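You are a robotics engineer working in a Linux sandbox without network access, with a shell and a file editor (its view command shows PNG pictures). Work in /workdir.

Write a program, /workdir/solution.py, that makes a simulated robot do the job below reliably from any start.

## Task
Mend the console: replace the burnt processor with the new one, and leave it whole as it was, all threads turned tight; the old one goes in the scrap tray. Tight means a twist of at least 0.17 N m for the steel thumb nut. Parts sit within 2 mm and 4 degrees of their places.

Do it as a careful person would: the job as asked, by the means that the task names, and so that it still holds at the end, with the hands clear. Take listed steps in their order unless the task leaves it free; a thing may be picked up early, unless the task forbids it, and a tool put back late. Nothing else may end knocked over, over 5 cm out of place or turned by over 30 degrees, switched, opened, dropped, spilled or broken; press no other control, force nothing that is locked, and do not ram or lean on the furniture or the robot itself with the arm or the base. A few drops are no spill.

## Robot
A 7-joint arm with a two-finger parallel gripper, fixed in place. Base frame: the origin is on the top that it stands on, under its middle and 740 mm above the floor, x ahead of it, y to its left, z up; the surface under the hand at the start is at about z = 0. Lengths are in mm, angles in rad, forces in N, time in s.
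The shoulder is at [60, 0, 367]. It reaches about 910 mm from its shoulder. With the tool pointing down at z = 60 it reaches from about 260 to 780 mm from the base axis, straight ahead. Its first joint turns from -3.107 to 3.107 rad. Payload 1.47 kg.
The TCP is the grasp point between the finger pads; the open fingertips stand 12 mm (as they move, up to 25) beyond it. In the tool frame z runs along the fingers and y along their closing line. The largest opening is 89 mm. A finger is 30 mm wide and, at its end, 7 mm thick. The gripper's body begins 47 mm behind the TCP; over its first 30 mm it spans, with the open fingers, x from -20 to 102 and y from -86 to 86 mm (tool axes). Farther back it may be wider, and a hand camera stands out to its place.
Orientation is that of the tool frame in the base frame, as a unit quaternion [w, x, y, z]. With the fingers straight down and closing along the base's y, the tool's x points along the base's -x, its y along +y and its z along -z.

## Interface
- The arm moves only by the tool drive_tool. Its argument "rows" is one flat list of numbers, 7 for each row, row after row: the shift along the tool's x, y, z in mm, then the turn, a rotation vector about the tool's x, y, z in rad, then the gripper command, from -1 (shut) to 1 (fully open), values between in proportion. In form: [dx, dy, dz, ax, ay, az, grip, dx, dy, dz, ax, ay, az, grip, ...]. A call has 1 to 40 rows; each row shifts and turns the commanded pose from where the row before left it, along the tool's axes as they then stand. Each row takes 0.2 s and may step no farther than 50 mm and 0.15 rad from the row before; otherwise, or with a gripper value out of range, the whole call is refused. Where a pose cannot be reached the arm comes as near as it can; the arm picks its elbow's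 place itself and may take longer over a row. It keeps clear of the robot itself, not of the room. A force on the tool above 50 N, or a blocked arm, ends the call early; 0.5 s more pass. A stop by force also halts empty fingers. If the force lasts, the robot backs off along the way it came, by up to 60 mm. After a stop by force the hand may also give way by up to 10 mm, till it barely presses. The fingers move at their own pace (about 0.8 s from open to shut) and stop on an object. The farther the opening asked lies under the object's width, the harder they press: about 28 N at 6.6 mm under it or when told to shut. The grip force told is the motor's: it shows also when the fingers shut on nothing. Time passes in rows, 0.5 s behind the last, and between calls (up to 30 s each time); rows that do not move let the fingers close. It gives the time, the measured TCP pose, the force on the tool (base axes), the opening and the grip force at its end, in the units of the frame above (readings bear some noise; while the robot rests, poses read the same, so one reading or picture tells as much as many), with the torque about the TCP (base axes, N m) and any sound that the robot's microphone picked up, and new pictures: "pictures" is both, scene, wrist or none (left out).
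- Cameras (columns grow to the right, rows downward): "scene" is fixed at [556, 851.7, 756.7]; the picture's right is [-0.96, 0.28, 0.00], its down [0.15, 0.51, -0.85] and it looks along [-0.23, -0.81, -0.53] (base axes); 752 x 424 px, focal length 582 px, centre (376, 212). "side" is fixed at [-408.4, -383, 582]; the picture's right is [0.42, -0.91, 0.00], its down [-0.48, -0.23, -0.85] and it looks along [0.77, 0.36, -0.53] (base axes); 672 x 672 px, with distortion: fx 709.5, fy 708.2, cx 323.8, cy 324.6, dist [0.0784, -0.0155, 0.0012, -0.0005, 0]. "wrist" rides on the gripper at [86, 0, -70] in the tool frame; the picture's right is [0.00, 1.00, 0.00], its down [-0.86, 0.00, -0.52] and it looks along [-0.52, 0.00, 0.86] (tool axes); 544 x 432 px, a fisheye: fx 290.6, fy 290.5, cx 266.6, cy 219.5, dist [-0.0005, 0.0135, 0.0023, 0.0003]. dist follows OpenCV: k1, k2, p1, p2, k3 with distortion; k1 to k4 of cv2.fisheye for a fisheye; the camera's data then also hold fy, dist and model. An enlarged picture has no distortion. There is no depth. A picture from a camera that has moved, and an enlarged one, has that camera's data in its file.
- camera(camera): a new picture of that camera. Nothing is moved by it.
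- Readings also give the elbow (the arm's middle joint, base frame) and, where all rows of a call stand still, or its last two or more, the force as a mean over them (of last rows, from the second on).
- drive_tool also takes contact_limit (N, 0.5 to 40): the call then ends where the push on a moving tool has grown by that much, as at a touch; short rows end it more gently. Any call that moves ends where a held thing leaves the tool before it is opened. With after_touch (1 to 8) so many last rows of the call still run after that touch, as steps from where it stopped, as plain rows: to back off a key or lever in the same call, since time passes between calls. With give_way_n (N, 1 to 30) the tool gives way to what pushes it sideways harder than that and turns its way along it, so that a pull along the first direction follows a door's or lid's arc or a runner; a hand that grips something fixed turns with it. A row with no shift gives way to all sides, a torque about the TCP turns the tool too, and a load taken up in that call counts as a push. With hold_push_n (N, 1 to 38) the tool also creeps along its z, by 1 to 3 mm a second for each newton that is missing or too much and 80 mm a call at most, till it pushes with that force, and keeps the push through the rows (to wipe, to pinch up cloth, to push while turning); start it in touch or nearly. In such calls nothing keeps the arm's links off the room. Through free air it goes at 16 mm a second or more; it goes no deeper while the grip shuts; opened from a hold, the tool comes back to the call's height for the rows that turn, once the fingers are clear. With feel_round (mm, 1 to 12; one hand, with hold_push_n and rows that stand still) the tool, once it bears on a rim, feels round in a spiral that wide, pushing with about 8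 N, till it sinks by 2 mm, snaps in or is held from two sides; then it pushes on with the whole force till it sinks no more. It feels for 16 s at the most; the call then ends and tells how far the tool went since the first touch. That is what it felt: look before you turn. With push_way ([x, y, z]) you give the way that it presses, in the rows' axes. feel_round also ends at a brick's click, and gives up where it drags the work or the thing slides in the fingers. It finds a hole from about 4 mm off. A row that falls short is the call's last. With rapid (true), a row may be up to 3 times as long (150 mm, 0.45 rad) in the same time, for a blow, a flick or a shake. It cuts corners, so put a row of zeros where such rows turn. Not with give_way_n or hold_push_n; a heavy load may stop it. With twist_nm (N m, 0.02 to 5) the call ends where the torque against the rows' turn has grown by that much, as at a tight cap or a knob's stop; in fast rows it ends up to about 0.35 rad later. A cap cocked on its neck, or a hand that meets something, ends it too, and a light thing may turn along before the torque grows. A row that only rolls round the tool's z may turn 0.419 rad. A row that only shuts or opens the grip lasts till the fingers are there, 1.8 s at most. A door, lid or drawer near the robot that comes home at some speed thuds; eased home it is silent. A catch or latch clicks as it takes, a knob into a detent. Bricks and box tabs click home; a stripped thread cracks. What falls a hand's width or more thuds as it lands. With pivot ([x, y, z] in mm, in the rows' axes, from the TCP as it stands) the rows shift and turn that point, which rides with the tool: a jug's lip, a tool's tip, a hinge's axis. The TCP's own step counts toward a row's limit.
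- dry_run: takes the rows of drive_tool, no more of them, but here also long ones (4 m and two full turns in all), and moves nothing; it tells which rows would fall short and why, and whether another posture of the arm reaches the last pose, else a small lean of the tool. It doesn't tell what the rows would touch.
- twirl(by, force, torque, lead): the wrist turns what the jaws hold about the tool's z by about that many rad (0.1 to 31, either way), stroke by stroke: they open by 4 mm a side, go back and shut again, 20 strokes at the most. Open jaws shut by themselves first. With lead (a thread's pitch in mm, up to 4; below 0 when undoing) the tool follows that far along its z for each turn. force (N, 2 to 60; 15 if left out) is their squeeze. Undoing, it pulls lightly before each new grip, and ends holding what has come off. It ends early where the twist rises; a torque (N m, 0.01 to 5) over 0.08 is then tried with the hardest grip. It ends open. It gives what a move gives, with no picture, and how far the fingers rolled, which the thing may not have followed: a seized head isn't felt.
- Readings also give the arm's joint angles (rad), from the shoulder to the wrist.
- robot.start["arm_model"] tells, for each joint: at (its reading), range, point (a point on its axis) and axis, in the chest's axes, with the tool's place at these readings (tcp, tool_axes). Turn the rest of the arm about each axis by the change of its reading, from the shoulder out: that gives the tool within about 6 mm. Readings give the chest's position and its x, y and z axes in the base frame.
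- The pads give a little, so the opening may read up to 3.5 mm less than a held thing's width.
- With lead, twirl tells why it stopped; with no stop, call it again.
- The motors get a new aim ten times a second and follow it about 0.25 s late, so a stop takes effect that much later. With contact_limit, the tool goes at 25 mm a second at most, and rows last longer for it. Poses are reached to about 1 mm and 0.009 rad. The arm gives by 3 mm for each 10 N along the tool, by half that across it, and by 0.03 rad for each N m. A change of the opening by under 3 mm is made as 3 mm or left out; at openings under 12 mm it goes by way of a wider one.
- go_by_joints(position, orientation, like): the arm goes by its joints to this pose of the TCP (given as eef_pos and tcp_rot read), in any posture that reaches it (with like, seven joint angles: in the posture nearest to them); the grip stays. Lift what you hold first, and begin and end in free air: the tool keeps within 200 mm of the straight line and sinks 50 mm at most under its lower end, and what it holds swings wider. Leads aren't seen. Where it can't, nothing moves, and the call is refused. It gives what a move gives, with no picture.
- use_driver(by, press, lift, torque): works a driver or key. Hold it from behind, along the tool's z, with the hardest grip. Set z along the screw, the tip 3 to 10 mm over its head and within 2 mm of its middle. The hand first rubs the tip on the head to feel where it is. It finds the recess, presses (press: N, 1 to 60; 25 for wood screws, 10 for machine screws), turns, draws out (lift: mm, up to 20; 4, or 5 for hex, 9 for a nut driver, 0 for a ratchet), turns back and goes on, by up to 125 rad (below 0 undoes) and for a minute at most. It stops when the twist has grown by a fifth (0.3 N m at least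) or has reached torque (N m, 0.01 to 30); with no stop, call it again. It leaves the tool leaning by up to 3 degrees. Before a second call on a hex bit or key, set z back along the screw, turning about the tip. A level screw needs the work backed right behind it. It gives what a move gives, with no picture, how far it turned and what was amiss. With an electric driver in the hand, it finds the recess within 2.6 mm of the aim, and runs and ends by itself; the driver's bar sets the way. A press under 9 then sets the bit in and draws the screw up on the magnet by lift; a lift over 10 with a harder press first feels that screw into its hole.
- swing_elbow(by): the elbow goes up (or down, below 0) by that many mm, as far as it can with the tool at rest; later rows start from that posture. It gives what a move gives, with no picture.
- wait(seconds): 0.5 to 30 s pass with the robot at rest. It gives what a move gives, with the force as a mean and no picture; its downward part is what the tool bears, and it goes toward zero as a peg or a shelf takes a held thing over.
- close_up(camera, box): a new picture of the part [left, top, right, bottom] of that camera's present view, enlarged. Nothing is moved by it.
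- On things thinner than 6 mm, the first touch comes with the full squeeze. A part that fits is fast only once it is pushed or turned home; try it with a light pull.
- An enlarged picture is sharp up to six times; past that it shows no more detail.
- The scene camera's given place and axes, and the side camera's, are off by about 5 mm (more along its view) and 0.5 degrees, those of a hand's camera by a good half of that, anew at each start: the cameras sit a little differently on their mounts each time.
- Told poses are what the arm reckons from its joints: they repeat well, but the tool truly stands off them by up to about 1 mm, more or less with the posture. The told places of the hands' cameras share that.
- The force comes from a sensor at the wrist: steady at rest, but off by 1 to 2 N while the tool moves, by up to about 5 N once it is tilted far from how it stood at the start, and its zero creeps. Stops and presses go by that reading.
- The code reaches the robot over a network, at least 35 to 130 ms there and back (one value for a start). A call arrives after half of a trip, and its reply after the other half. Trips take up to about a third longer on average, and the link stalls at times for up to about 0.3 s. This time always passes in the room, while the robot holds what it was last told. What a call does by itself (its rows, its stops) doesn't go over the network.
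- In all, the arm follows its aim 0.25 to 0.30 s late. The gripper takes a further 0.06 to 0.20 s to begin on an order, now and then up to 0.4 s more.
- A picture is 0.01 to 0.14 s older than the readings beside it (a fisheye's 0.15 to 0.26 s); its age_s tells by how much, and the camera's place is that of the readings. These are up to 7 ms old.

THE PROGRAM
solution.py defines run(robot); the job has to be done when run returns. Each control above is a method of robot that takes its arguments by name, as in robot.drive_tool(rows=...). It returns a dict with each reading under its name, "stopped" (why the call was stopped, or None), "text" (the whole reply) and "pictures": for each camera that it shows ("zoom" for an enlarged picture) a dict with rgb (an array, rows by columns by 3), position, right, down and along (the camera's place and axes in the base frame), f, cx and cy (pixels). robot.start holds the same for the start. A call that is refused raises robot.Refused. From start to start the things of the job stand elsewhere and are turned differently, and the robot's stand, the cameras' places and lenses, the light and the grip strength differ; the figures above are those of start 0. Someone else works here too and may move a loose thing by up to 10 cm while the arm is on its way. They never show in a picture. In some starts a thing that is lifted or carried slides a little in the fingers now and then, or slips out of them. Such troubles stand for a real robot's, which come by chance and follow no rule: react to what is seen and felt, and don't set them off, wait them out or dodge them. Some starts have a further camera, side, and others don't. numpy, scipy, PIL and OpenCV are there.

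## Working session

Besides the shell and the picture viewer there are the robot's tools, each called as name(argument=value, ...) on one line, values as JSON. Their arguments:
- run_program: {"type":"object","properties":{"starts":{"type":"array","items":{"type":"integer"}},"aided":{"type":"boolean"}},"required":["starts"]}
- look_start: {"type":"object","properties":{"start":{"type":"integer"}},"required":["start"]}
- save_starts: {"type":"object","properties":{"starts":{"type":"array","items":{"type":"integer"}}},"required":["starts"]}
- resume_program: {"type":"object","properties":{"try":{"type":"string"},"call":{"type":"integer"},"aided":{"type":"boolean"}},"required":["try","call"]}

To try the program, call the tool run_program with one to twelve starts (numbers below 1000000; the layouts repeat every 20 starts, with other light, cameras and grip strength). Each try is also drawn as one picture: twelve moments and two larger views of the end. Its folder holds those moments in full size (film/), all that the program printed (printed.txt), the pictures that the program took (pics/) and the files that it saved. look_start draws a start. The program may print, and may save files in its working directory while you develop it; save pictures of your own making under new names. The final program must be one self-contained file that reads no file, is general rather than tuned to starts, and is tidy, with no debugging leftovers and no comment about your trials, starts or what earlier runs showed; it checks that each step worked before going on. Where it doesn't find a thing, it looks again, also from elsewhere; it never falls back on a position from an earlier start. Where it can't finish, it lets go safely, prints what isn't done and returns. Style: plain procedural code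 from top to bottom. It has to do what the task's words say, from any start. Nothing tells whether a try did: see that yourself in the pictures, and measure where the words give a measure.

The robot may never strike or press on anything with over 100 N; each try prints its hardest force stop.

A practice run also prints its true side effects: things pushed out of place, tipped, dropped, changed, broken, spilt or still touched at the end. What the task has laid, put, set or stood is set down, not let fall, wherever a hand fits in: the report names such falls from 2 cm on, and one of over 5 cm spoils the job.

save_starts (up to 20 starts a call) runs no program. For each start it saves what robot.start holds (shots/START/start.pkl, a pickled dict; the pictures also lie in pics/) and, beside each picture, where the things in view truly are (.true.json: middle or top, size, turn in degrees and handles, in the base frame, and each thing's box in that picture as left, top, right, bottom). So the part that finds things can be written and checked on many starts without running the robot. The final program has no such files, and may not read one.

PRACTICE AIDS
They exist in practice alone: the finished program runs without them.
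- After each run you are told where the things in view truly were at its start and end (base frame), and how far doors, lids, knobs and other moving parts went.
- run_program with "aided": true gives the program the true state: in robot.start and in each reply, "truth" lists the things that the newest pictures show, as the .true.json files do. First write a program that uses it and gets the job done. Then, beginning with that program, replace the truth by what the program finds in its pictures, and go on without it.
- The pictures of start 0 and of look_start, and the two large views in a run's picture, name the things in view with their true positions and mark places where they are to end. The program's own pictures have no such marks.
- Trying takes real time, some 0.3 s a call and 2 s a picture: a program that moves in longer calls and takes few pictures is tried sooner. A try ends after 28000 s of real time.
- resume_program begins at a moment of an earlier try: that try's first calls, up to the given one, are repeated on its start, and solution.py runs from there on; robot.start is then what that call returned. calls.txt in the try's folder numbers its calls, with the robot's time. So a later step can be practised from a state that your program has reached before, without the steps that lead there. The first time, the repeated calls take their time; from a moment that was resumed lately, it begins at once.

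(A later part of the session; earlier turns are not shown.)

View /workdir/runs/022_start121/film.png

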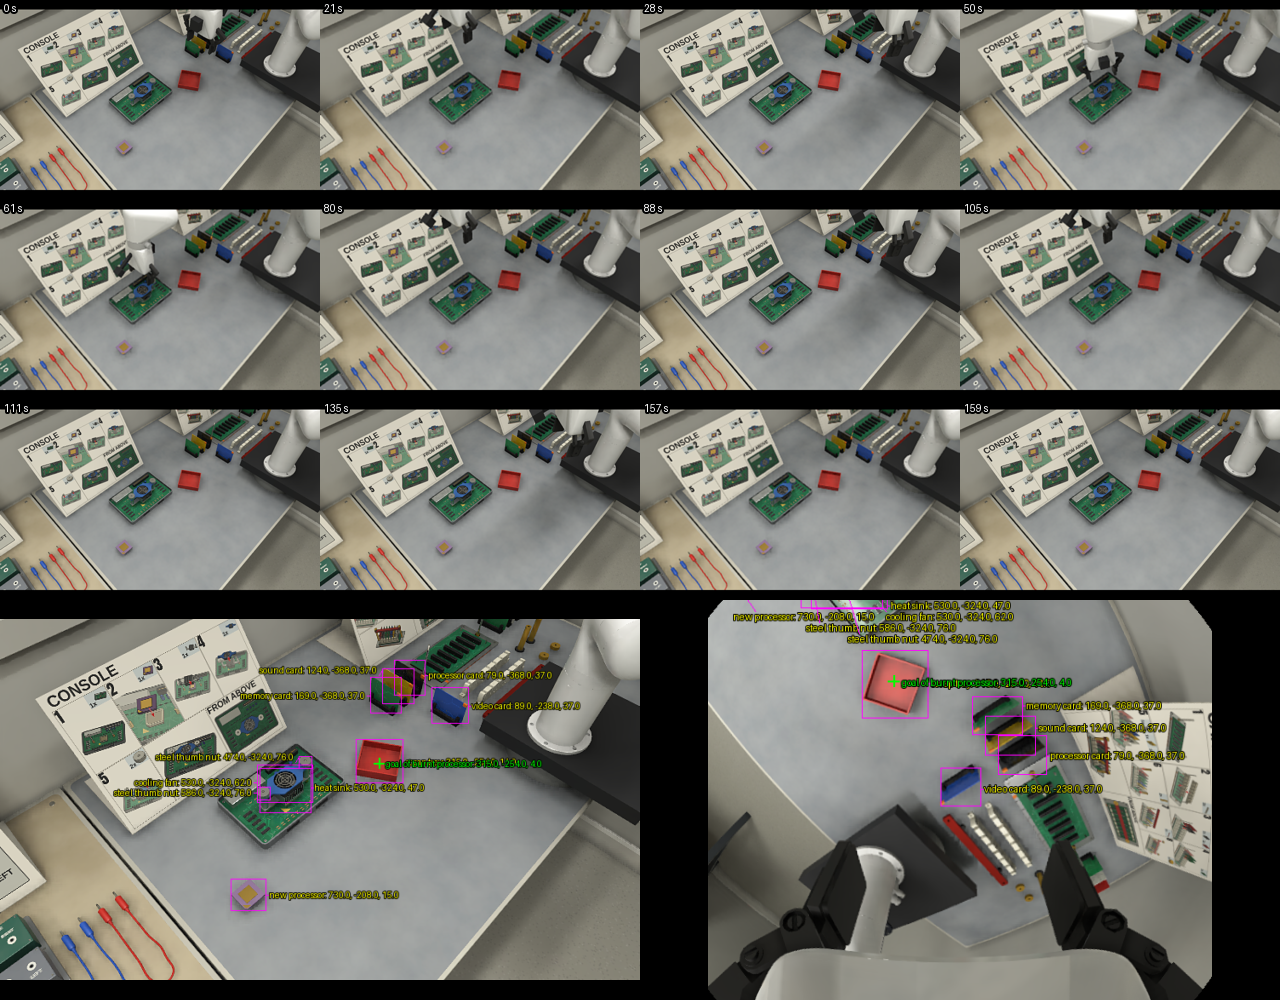

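```bash
cd /workdir && cat src/a_head.py src/b_camera.py src/c_edges.py src/d_shapes.py
```

```text
"""Replaces the console's burnt processor.

Things are found by fitting their edges to the hand camera's pictures. Each is looked at again right before it is
taken, and measured in the fingers before it is set down. Lengths are in mm, angles in rad, poses 4 x 4 matrices.
"""
from itertools import permutations

import cv2
import numpy as np
from scipy.spatial.transform import Rotation

SHOULDER = np.array([60.0, 0.0, 367.0])
FULL_OPENING = 88.7
STUD_X, STUD_TOP = 56.0, 83.0
PITCH, THREAD, STROKE = 0.8, 5.3, 2.8
BEARING_TORQUE, LEAST_TORQUE, TIGHTENING_TORQUE, UNDOING_TORQUE = 0.1, 0.2, 0.28, 0.6
LOW_CARRY, TRAVEL_HEIGHT, OVERVIEW_HEIGHT = 48.0, 140.0, 310.0
GAP = 14.0
WEAKEST_EDGE = 2.5
LYING, TILTED = (5, 5, 8, 0.01, 0.01, 0.05), (5, 5, 10, 0.15, 0.15, 0.1)
MAP_HALF, MAP_STEP = 360.0, 3.0

# hue and its range in degrees, least and most saturation
COLOURS = {"blue": (217, 18, 0.3, 1), "green": (145, 30, 0.2, 1), "red": (3, 14, 0.45, 1),
           "purple": (295, 35, 0.1, 0.6), "brown": (22, 28, 0.18, 0.8),
           "grey": (0, 180, 0, 0.25)}

STATE = {}


class Stuck(Exception):
    """The job cannot go on."""

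# ---------------------------------------------------------------- poses and cameras

def wrap(angle, period=2 * np.pi):
    return (angle + period / 2) % period - period / 2


def pose(xyz, yaw=0.0):
    """A level pose as a 4 x 4 matrix."""
    T = np.eye(4)
    T[:3, :3] = Rotation.from_rotvec([0, 0, yaw]).as_matrix()
    T[:3, 3] = xyz
    return T


def raised(T, by):
    return pose([0, 0, by]) @ T


def motion(shift=(0, 0, 0), turn=(0, 0, 0)):
    T = np.eye(4)
    T[:3, :3] = Rotation.from_rotvec(turn).as_matrix()
    T[:3, 3] = shift
    return T


def yaw_of(T):
    return np.arctan2(T[1, 0], T[0, 0])


def tilt_of(T):
    return np.arccos(np.clip(T[2, 2], -1, 1))


def distance(A, B):
    """How far apart two poses lie, seen from above."""
    return np.linalg.norm(A[:2, 3] - B[:2, 3])


def apply(T, points):
    return np.asarray(points, float) @ T[:3, :3].T + T[:3, 3]


def make_view(picture, on_hand):
    """A picture with its told camera pose, balanced so that its greyish parts are a middle grey.

    An enlarged picture may show too little grey, so it takes its colour cast from the last whole one.
    """
    rgb = picture["rgb"].astype(np.float32)
    few = rgb[::4, ::4].reshape(-1, 3)
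    greyish = few[(few.min(1) > 0.75 * few.max(1)) & (few.max(1) > 70)]
    grey = np.median(greyish, 0) if len(greyish) > 0.03 * len(few) else np.full(3, 140.0)
    if picture.get("model") == "fisheye":
        STATE["cast"] = grey / grey.mean()
    rgb *= 140 / (grey.mean() * STATE["cast"] if on_hand else grey)
    T = np.eye(4)
    axes = np.column_stack([picture["right"], picture["down"], picture["along"]])
    T[:3, :3] = Rotation.from_matrix(axes).as_matrix()
    T[:3, 3] = picture["position"]
    return dict(picture, rgb=rgb, told=T, on_hand=on_hand, hand=[])


def camera_pose(view):
    return view["told"] @ STATE["mount_error"] if view["on_hand"] else view["told"]


def project(view, points):
    """Pixels of points of the base frame; points behind the camera land far outside."""
    local = apply(np.linalg.inv(camera_pose(view)), points)
    depth = np.maximum(local[..., 2], 1e-3)
    x, y = local[..., 0] / depth, local[..., 1] / depth
    r2 = x * x + y * y
    k = view.get("dist")
    if view.get("model") == "fisheye":
        r = np.sqrt(r2) + 1e-9
        t = np.arctan(r)
        scale = t * (1 + k[0] * t ** 2 + k[1] * t ** 4 + k[2] * t ** 6 + k[3] * t ** 8) / r
        x, y = x * scale, y * scale
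    elif k is not None:
        r2 = np.minimum(r2, 1.5)
        scale = 1 + k[0] * r2 + k[1] * r2 ** 2 + k[4] * r2 ** 3
        x, y = (x * scale + 2 * k[2] * x * y + k[3] * (r2 + 2 * x * x),
                y * scale + k[2] * (r2 + 2 * y * y) + 2 * k[3] * x * y)
    pixels = np.stack([view["f"] * x + view["cx"], view.get("fy", view["f"]) * y + view["cy"]], -1)
    pixels[local[..., 2] < 1] = -1e4
    return np.clip(pixels, -1e4, 1e4)


def grid_points(frame, half, step, z):
    """Points of a grid at the height z of a frame: columns along its x, rows along its y."""
    x, y = np.meshgrid(np.arange(-half[0], half[0] + step / 2, step), np.arange(-half[1], half[1] + step / 2, step))
    return apply(frame, np.stack([x, y, np.full(x.shape, z)], -1))


def sample(image, pixels):
    pixels = pixels.astype(np.float32)
    return cv2.remap(image, pixels[..., 0], pixels[..., 1], cv2.INTER_LINEAR, borderMode=cv2.BORDER_REPLICATE)


def inside(view, pixels):
    height, width = view["rgb"].shape[:2]
    return (pixels[..., 0] > 2) & (pixels[..., 0] < width - 3) & (pixels[..., 1] > 2) & (pixels[..., 1] < height - 3)


def behind(view, points, bodies):
    """Which points the camera sees only through a box of the bodies, each a pair of boxes and their pose."""
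    covered = np.zeros(len(points), bool)
    for boxes, T in bodies:
        back = np.linalg.inv(T)
        start = apply(back, points)[:, None]
        ray = apply(back, camera_pose(view)[:3, 3]) - start + 1e-9
        ray /= np.linalg.norm(ray, axis=2, keepdims=True)
        a, b = (boxes[:, 0::2] - start) / ray, (boxes[:, 1::2] - start) / ray
        covered |= (np.maximum(a, b).min(2) > np.maximum(np.minimum(a, b).max(2), 0) + 0.6).any(1)
    return covered


def top_view(view, frame, half, step, z):
    """The picture as seen from straight above on the level z, and where the hand leaves it clear."""
    points = grid_points(frame, half, step, z)
    pixels = project(view, points)
    few = cv2.resize(points, (100, 100))
    hidden = behind(view, few.reshape(-1, 3), view["hand"]).reshape(100, 100).astype(np.float32)
    return sample(view["rgb"], pixels), inside(view, pixels) & (cv2.resize(hidden, points.shape[1::-1]) < 0.1)


def has_colour(rgb, colour):
    hue, spread, least, most = COLOURS[colour]
    hsv = cv2.cvtColor(cv2.GaussianBlur(rgb, (0, 0), 0.8) / 255, cv2.COLOR_RGB2HSV)
    return (np.abs(wrap(hsv[..., 0] - hue, 360)) <= spread) & (hsv[..., 1] >= least) & (hsv[..., 1] <= most)
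# ---------------------------------------------------------------- matching shapes to pictures

def line(start, end, z, contrast=0, wall=0, gap=2.5):
    """Points along a level edge, the inside to its left: x, y, z, outward normal, contrast and wall rule.

    contrast is 1 where the inside is the brighter side, -1 where it is the darker one, else 0.
    wall is 1 for an edge that counts only while its wall faces the camera, -1 only while it doesn't, else 0.
    """
    start, way = np.array(start, float), np.subtract(end, start)
    length = np.hypot(*way)
    count = max(1, int(length / gap))
    xy = start + np.outer((np.arange(count) + 1) / (count + 1), way)
    return np.hstack([xy, np.tile([z, way[1] / length, -way[0] / length, contrast, wall], (count, 1))])


def outline(corners, z, contrast=0, wall=0, gap=2.5):
    return np.vstack([line(a, b, z, contrast, wall, gap) for a, b in zip(corners, [*corners[1:], corners[0]])])


def silhouette(corners, bottom, top, contrast=0, gap=2.5):
    return np.vstack([outline(corners, top, contrast, -1, gap), outline(corners, bottom, contrast, 1, gap)])


def rectangle(x, y, half_x, half_y):
    return [(x + half_x, y - half_y), (x + half_x, y + half_y), (x - half_x, y + half_y), (x - half_x, y - half_y)]


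def ring(x, y, radius, z, contrast=0, wall=0, count=16, first=0.5):
    angle = (np.arange(count) + first) * 2 * np.pi / count
    c, s, one = np.cos(angle), np.sin(angle), np.ones(count)
    return np.column_stack([x + radius * c, y + radius * s, z * one, c, s, contrast * one, wall * one])


def edges_in_sight(view, shape, T, covers=()):
    """The indices of the shape's edge points that the view shows when the shape stands at T."""
    edges = shape["edges"]
    eye = apply(np.linalg.inv(T), camera_pose(view)[:3, 3])
    facing = np.sum((eye[:2] - edges[:, :2]) * edges[:, 3:5], 1)
    points = apply(T, edges[:, :3])
    seen = (edges[:, 6] * facing >= 0) & inside(view, project(view, points))
    return np.flatnonzero(seen & ~behind(view, points, [(shape["boxes"], T), *view["hand"], *covers]))


def gradients(rgb, blur):
    soft = cv2.GaussianBlur(rgb, (0, 0), blur)
    return cv2.Sobel(soft, -1, 1, 0) / 8, cv2.Sobel(soft, -1, 0, 1) / 8


def match_edges(view, shape, T, reach, covers=()):
    """Looks across each edge point in sight, up to reach mm, for the picture's edge."""
    if "slopes" not in view:
        view["slopes"] = gradients(view["rgb"], 0.8)
    index = edges_in_sight(view, shape, T, covers)
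    edges = shape["edges"][index]
    normal = np.column_stack([edges[:, 3:5], np.zeros(len(edges))])
    at = project(view, apply(T, edges[:, :3]))
    along = project(view, apply(T, edges[:, :3] + 0.1 * np.cross([0, 0, 1], normal))) - at
    along /= np.linalg.norm(along, axis=1, keepdims=True) + 1e-12
    across = along[:, ::-1] * [1, -1]
    outward = np.sum((project(view, apply(T, edges[:, :3] + 0.1 * normal)) - at) * across, 1) / 0.1
    across *= np.sign(outward)[:, None]
    match = dict(view=view, index=index, across=across, pixel=at, found=np.zeros(len(index), bool),
                 per_mm=np.abs(outward) + 1e-6)
    if len(index) == 0:
        return match
    span = np.maximum(reach * match["per_mm"], 1.5)[:, None]
    steps = np.arange(-np.ceil(span.max()) - 1, np.ceil(span.max()) + 1.1, 0.5)
    pixels = at[:, None] + steps[None, :, None] * across[:, None]
    gx, gy = (sum(sample(g, pixels + k * along[:, None]) for k in (-1, 0, 1)) / 3 for g in view["slopes"])
    rise = gx * across[:, None, :1] + gy * across[:, None, 1:]
    slant = gx * along[:, None, :1] + gy * along[:, None, 1:]
    strength = np.linalg.norm(rise, axis=2)
    left, middle, right = strength[:, :-2], strength[:, 1:-1], strength[:, 2:]
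    fits = (strength > 1.7 * np.linalg.norm(slant, axis=2)) & (rise.sum(2) * edges[:, 5:6] <= 0)
    peak = (middle >= left) & (middle > right) & (middle > WEAKEST_EDGE) & fits[:, 1:-1] & (np.abs(steps[1:-1]) <= span)
    merit = peak * middle / (middle + 12) * np.exp(-(steps[1:-1] / span) ** 2)
    row, best = np.arange(len(index)), merit.argmax(1)
    a, b, c = left[row, best], middle[row, best], right[row, best]
    offset = steps[best + 1] + 0.25 * (c - a) / np.maximum(2 * b - a - c, 1e-6)
    match["found"] = merit[row, best] > 0
    match["pixel"] = at + (offset * match["found"])[:, None] * across
    return match


def edge_gaps(match, shape, T):
    """How many pixels each found edge lies off the shape at T."""
    found = match["found"]
    at = project(match["view"], apply(T, shape["edges"][match["index"][found], :3]))
    return np.sum((at - match["pixel"][found]) * match["across"][found], 1)


def robust_fit(gaps, x, spread, tolerance):
    """Gauss-Newton on gaps(x), with outliers weighed down and x held near 0 by its spread."""
    x, spread = np.array(x, float), np.array(spread, float)
    for _ in range(4):
        r = gaps(x)
        if len(r) == 0:
            break
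        slopes = np.stack([(gaps(x + step) - r) / 1e-3 for step in 1e-3 * np.diag(spread)], 1)
        scale = max(tolerance, np.median(np.abs(r)))
        weight = 1 / (1 + (r / (2 * scale)) ** 2) ** 2 / (3 * scale) ** 2
        x -= spread * np.linalg.solve(slopes.T @ (slopes * weight[:, None]) + np.eye(len(x)),
                                      slopes.T @ (weight * r) + x / spread)
    return x


def agreement(view, shape, T, covers=()):
    """The share of the shape's edges in sight that the picture confirms; 0 if too few are in sight."""
    match = match_edges(view, shape, T, 0.7, covers)
    close = np.abs(edge_gaps(match, shape, T)) < np.maximum(0.5 * match["per_mm"][match["found"]], 0.9)
    return close.sum() / max(len(match["index"]), 0.25 * len(shape["edges"]))


def fit_pose(view, shape, guess, spread, covers=(), reaches=(4, 2.5, 1.5, 0.8)):
    """The shape's pose near the guess, free by the spread along and about its own axes, and its agreement.

    Blur and bevels make a thing look a little larger or smaller, so its size is left slightly free as well.
    """
    def sized(x):
        return guess @ motion(x[:3], x[3:6]) @ np.diag([1 + x[6], 1 + x[6], 1, 1])

    x = np.zeros(7)
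    for reach in reaches:
        match = match_edges(view, shape, sized(x), reach, covers)
        x = robust_fit(lambda x: edge_gaps(match, shape, sized(x)), x, (*spread, 0.15 / shape["radius"]), 0.3)
    return guess @ motion(x[:3], x[3:6]), agreement(view, shape, sized(x), covers)


def edge_field(view, frame, half, step, z):
    """The picture's edges as seen from above on the level z: two planes for their line, two for their brighter side."""
    rgb, seen = top_view(view, frame, half, step / 2, z)
    gx, gy = (g[::2, ::2] * 2 / step for g in gradients(rgb, 1.3))
    energy = np.sum(gx * gx + gy * gy, 2) + 25
    planes = [np.sum(gx * gx - gy * gy, 2) / energy, np.sum(2 * gx * gy, 2) / energy,
              gx.sum(2) / np.sqrt(3 * energy), gy.sum(2) / np.sqrt(3 * energy)]
    return [(plane * seen[::2, ::2]).astype(np.float32) for plane in planes]


def shifted_sum(planes, offsets, weights, margin):
    """For each cell inside the margin, the weighted sum of the planes at these offsets from it."""
    size = len(planes[0]) - 2 * margin
    total = np.zeros((size, size), np.float32)
    for (col, row), shares in zip(np.round(offsets).astype(int) + margin, weights):
        for plane, share in zip(planes, shares):
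            if share:
                cv2.scaleAdd(plane[row:row + size, col:col + size], float(share), total, total)
    return total


def scan(view, shape, frame, reach, yaws, count=4):
    """The likeliest poses of the shape in the frame's plane, within reach and turned from it by one of the yaws."""
    step = 1.0 if reach <= 60 else 2.0 if reach <= 350 else 4.0
    edges = shape["edges"][shape["edges"][:, 6] <= 0]
    edges = edges[np.random.default_rng(0).permutation(len(edges))[:110]]
    level = np.round(edges[:, 2] / 3)
    groups = [edges[level == k] for k in np.unique(level) if np.mean(level == k) > 0.08]
    margin = int(shape["radius"] / step + 2)
    reach = step * np.ceil(reach / step)
    half = (reach + margin * step,) * 2
    fields = [edge_field(view, frame, half, step, group[:, 2].mean()) for group in groups]
    hues = []
    for colour, spots in shape["colours"]:
        rgb, seen = top_view(view, frame, half, step, spots[:, 2].mean())
        hues.append((has_colour(rgb, colour) & seen).astype(np.float32))
    scores = []
    for yaw in yaws:
        turn, score = pose([0, 0, 0], yaw)[:2, :2].T, 0
        for group, field in zip(groups, fields):
            (nx, ny), contrast = (group[:, 3:5] @ turn).T, group[:, 5]
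            weights = np.column_stack([nx * nx - ny * ny, 2 * nx * ny, -contrast * nx, -contrast * ny])
            weights /= (1 + 0.5 * np.abs(contrast[:, None])) * sum(map(len, groups))
            score += shifted_sum(field, group[:, :2] @ turn / step, weights, margin)
        for (_, spots), hue in zip(shape["colours"], hues):
            weights = np.full((len(spots), 1), 1 / len(spots))
            score *= 0.2 + 0.8 * shifted_sum([hue], spots[:, :2] @ turn / step, weights, margin)
        scores.append(score)
    best, turned = np.max(scores, 0), np.argmax(scores, 0)
    poses = []
    for _ in range(count):
        _, top, _, (col, row) = cv2.minMaxLoc(best)
        if top < 0.05:
            break
        poses.append(frame @ pose([col * step - reach, row * step - reach, 0], yaws[turned[row, col]]))
        cv2.circle(best, (col, row), 4, 0, -1)
    return poses
# ---------------------------------------------------------------- the shapes of things
# A shape's origin is under its middle. Its boxes (x, y and z ranges) tell what it hides.

def tip_length(opening):
    """How far the fingertips stand beyond the TCP; they swing on links of 55 mm."""
    return np.sqrt(55 ** 2 - (opening / 2 - 8.9) ** 2) - 30.0


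def hand_boxes(opening):
    """Boxes round the fingers and the gripper's body, in the tool frame."""
    y, z = opening / 2, tip_length(opening)
    right = np.array([[-16, 16, y - 0.5, y + 9, z - 22, z], [-16, 16, y - 0.5, y + 14, z - 40, z - 20],
                      [-17, 17, y - 0.5, y + 24, z - 60, z - 38], [-18, 18, y - 3, 90, -60, z - 54]])
    left = right[:, [0, 1, 3, 2, 4, 5]] * [1, 1, -1, -1, 1, 1]
    return np.vstack([right, left, [[-40, 36, -70, 70, -120, -56]]])


def make_shape(edges, boxes, colours, period, keyed=False):
    """colours are pairs of a colour and spots that have it; period is the least turn that leaves its outline alike."""
    edges = np.vstack(edges)
    return dict(edges=edges, boxes=np.array(boxes, float), period=period, keyed=keyed, levels=(0,),
                radius=np.hypot(edges[:, 0], edges[:, 1]).max(),
                colours=[(colour, np.array(spots, float)) for colour, spots in colours])


def console_shape():
    """The origin is midway between the studs, x runs along them, and the socket's key is at +x, +y."""
    edges = [outline(rectangle(0, -14, 111.8, 74.85), 24.3, -1, gap=6),
             outline(rectangle(0, -14, 109.9, 72.95), 16.4, 1, gap=6),
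             outline(rectangle(54.9, -67.25, 44.8, 14.85), 29, 1, gap=3),
             outline(rectangle(-55, -73.9, 36, 1.1), 28.3, 1, gap=5),
             outline([(31.05, 31.05), (14.9, 31.05), (31.05, 14.9)], 16.4, 1, gap=1.5)]
    boxes = [[-115, 115, 61, 64, 0, 24], [-115, 115, -92, -89, 0, 24], [112, 115, -92, 64, 0, 24],
             [-115, -112, -92, 64, 0, 24], [10, 100, -82, -52, 16, 29], [-96, -14, -79, -69, 16, 28]]
    for side in (1, -1):
        edges += [silhouette(rectangle(side * 87.9, y, 10.35, 3), 16.4, 18.9, -1) for y in range(-20, 37, 14)]
        edges += [ring(side * 102.9, y, 2.45, 17.35, 1, -1, 10) for y in (52, -79.9)]
        edges += [outline(ring(side * STUD_X, 0, 6, 0, count=12, first=0)[::2, :2], 28.6, 1, gap=1.5),
                  ring(side * STUD_X, 0, 1.3, STUD_TOP, count=8)]
        boxes.append([side * STUD_X - 2.6, side * STUD_X + 2.6, -2.6, 2.6, 16, STUD_TOP - 1])
    board = [(x, y, 16.4) for x in (-90, -70, -45, 45, 70, 90) for y in (-38, 46)]
    return make_shape(edges, boxes, [("green", board)], 2 * np.pi)


def fan_shape():
    half = [(40, -9), (66, -9), (66, 9), (40, 9), (25, 25), (-25, 25)]
    corners = half + [(-x, -y) for x, y in half]
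    edges = [outline(corners, 15, wall=-1, gap=2), ring(0, 0, 22.75, 15, -1, count=32)]
    edges += [line(corners[i], corners[i + 1], 11.9, wall=1, gap=2) for i in (0, 1, 2, 6, 7, 8)]
    edges += [ring(x, 0, 3, 15, count=12) for x in (STUD_X, -STUD_X)]
    edges += [ring(0, 0, r + 0.8 * side, 14.9, side, count=12) for r in (6.95, 12.45, 17.9) for side in (1, -1)]
    boxes = [[-66, 66, -9, 9, 12, 14.5], [-25, 25, -25, 25, 0, 14.5], [-33, 33, -17, 17, 12, 14.5]]
    quarter = ((30, 5), (28, 13), (21, 20), (38, 4), (46, 4))
    blue = [(i * x, k * y, 15) for x, y in quarter for i in (1, -1) for k in (1, -1)]
    return make_shape(edges, boxes, [("blue", blue)], np.pi)


def sink_shape():
    edges, boxes = [], [[-26, 26, -26, 26, 0, 25.2]]
    for side in (1, -1):
        ear = side * np.array([(26, -8), (64, -8), (64, 8), (26, 8)])
        edges += [ring(side * STUD_X, 0, 6.45, 37, count=24), ring(side * STUD_X, 0, 3.45, 37, -1)]
        edges += [line(ear[i], ear[i + 1], 3.6) for i in range(3)]
        edges += [line((x + 0.7 * side, -26 * side), (x + 0.7 * side, 26 * side), 25.55, 1, gap=10)
                  for x in np.linspace(-25.5, 25.5, 13)]
        boxes += [[side * STUD_X - 6, side * STUD_X + 6, -6, 6, 0, 36.5], [*sorted(ear[:2, 0]), -7.5, 7.5, 0, 3]]
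    return make_shape(edges, boxes, [], np.pi)


def nut_shape():
    edges = [ring(0, 0, 12.17, 13, count=48), ring(0, 0, 12.17, 4.25, wall=1, count=48),
             ring(0, 0, 2.72, 13, -1, count=20)]
    boxes = [[-8.5, 8.5, -8.5, 8.5, 0, 13], [-11.5, 11.5, -3.5, 3.5, 4, 13], [-3.5, 3.5, -11.5, 11.5, 4, 13]]
    return make_shape(edges, boxes, [("grey", ring(0, 0, 7.5, 13)[:, :3])], 0)


def processor_shape(body_colour):
    """The cut corner with its gold mark is at +x, +y."""
    corners = [(21.95, -21.95), (21.95, 16), (16, 21.95), (-21.95, 21.95), (-21.95, -21.95)]
    edges = [silhouette(corners, 3.9, 7.8, gap=2),
             outline(rectangle(0, 0, 12.8, 12.8), 9, gap=2),
             outline([(20.5, 8.9), (20.5, 17.3), (17.3, 20.5), (8.9, 20.5)], 8.1, gap=1.2)]
    body = ring(0, 0, 18.5, 8, count=4, first=0)[:, :3]
    return make_shape(edges, [[-21, 21, -21, 21, 4, 7.5]], [(body_colour, body)], np.pi / 2, keyed=True)


def tray_shape():
    edges = [silhouette(rectangle(0, 0, 45.2, 45.2), 0, 21.5, gap=4),
             outline(rectangle(0, 0, 42.2, 42.2), 21.5, -1, gap=4)]
    red = outline(rectangle(0, 0, 36, 36), 15, gap=15)[:, :3]
    return make_shape(edges, [[-45, 45, -45, 45, 0, 3]], [("red", red)], np.pi / 2)


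def whole_shape(console, fan):
    """The console with the fan on it, as it shows from afar."""
    lift = np.array([0, 0, 55, 0, 0, 0, 0])
    edges = [console["edges"][np.abs(console["edges"][:, :2]).max(1) > 60], fan["edges"][:150] + lift]
    colours = console["colours"] + [(colour, spots + lift[:3]) for colour, spots in fan["colours"]]
    return make_shape(edges, [*console["boxes"], [-26, 26, -26, 26, 16, 69]], colours, 2 * np.pi)


# seat: the place in the console; width: across the fingers
# hold: the TCP's height over the origin in a grasp; slack: how much higher a grasp still holds
# entry: how far over the seat the part first meets its studs or socket; half: the room that it needs on the bench
# levels: the heights at which it may rest (bench, tray floor, foam pad)
NUT = dict(nut_shape(), width=24.5, hold=26.2, slack=5.5, entry=13.0, half=(22, 32))
PROCESSOR = dict(seat=pose([0, 0, 20]), width=44.0, hold=24.2, slack=4.5, entry=4.0, half=(36, 42))
THINGS = {"console": console_shape(),
          "tray": tray_shape(),
          "first nut": dict(NUT, seat=pose([STUD_X, 0, 70])),
          "second nut": dict(NUT, seat=pose([-STUD_X, 0, 70])),
          "fan": dict(fan_shape(), seat=pose([0, 0, 55]), width=50.0, hold=24.8, slack=7.0, entry=16.0, half=(70, 46)),
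          "heat sink": dict(sink_shape(), seat=pose([0, 0, 29]), width=52.0, hold=24.0, slack=12.0, entry=54.0,
                            half=(70, 46)),
          "burnt processor": dict(processor_shape("brown"), levels=(0, 4), **PROCESSOR),
          "new processor": dict(processor_shape("purple"), levels=(0, 10), **PROCESSOR)}
NUTS = ("first nut", "second nut")
WHOLE_CONSOLE = whole_shape(THINGS["console"], THINGS["fan"])
```

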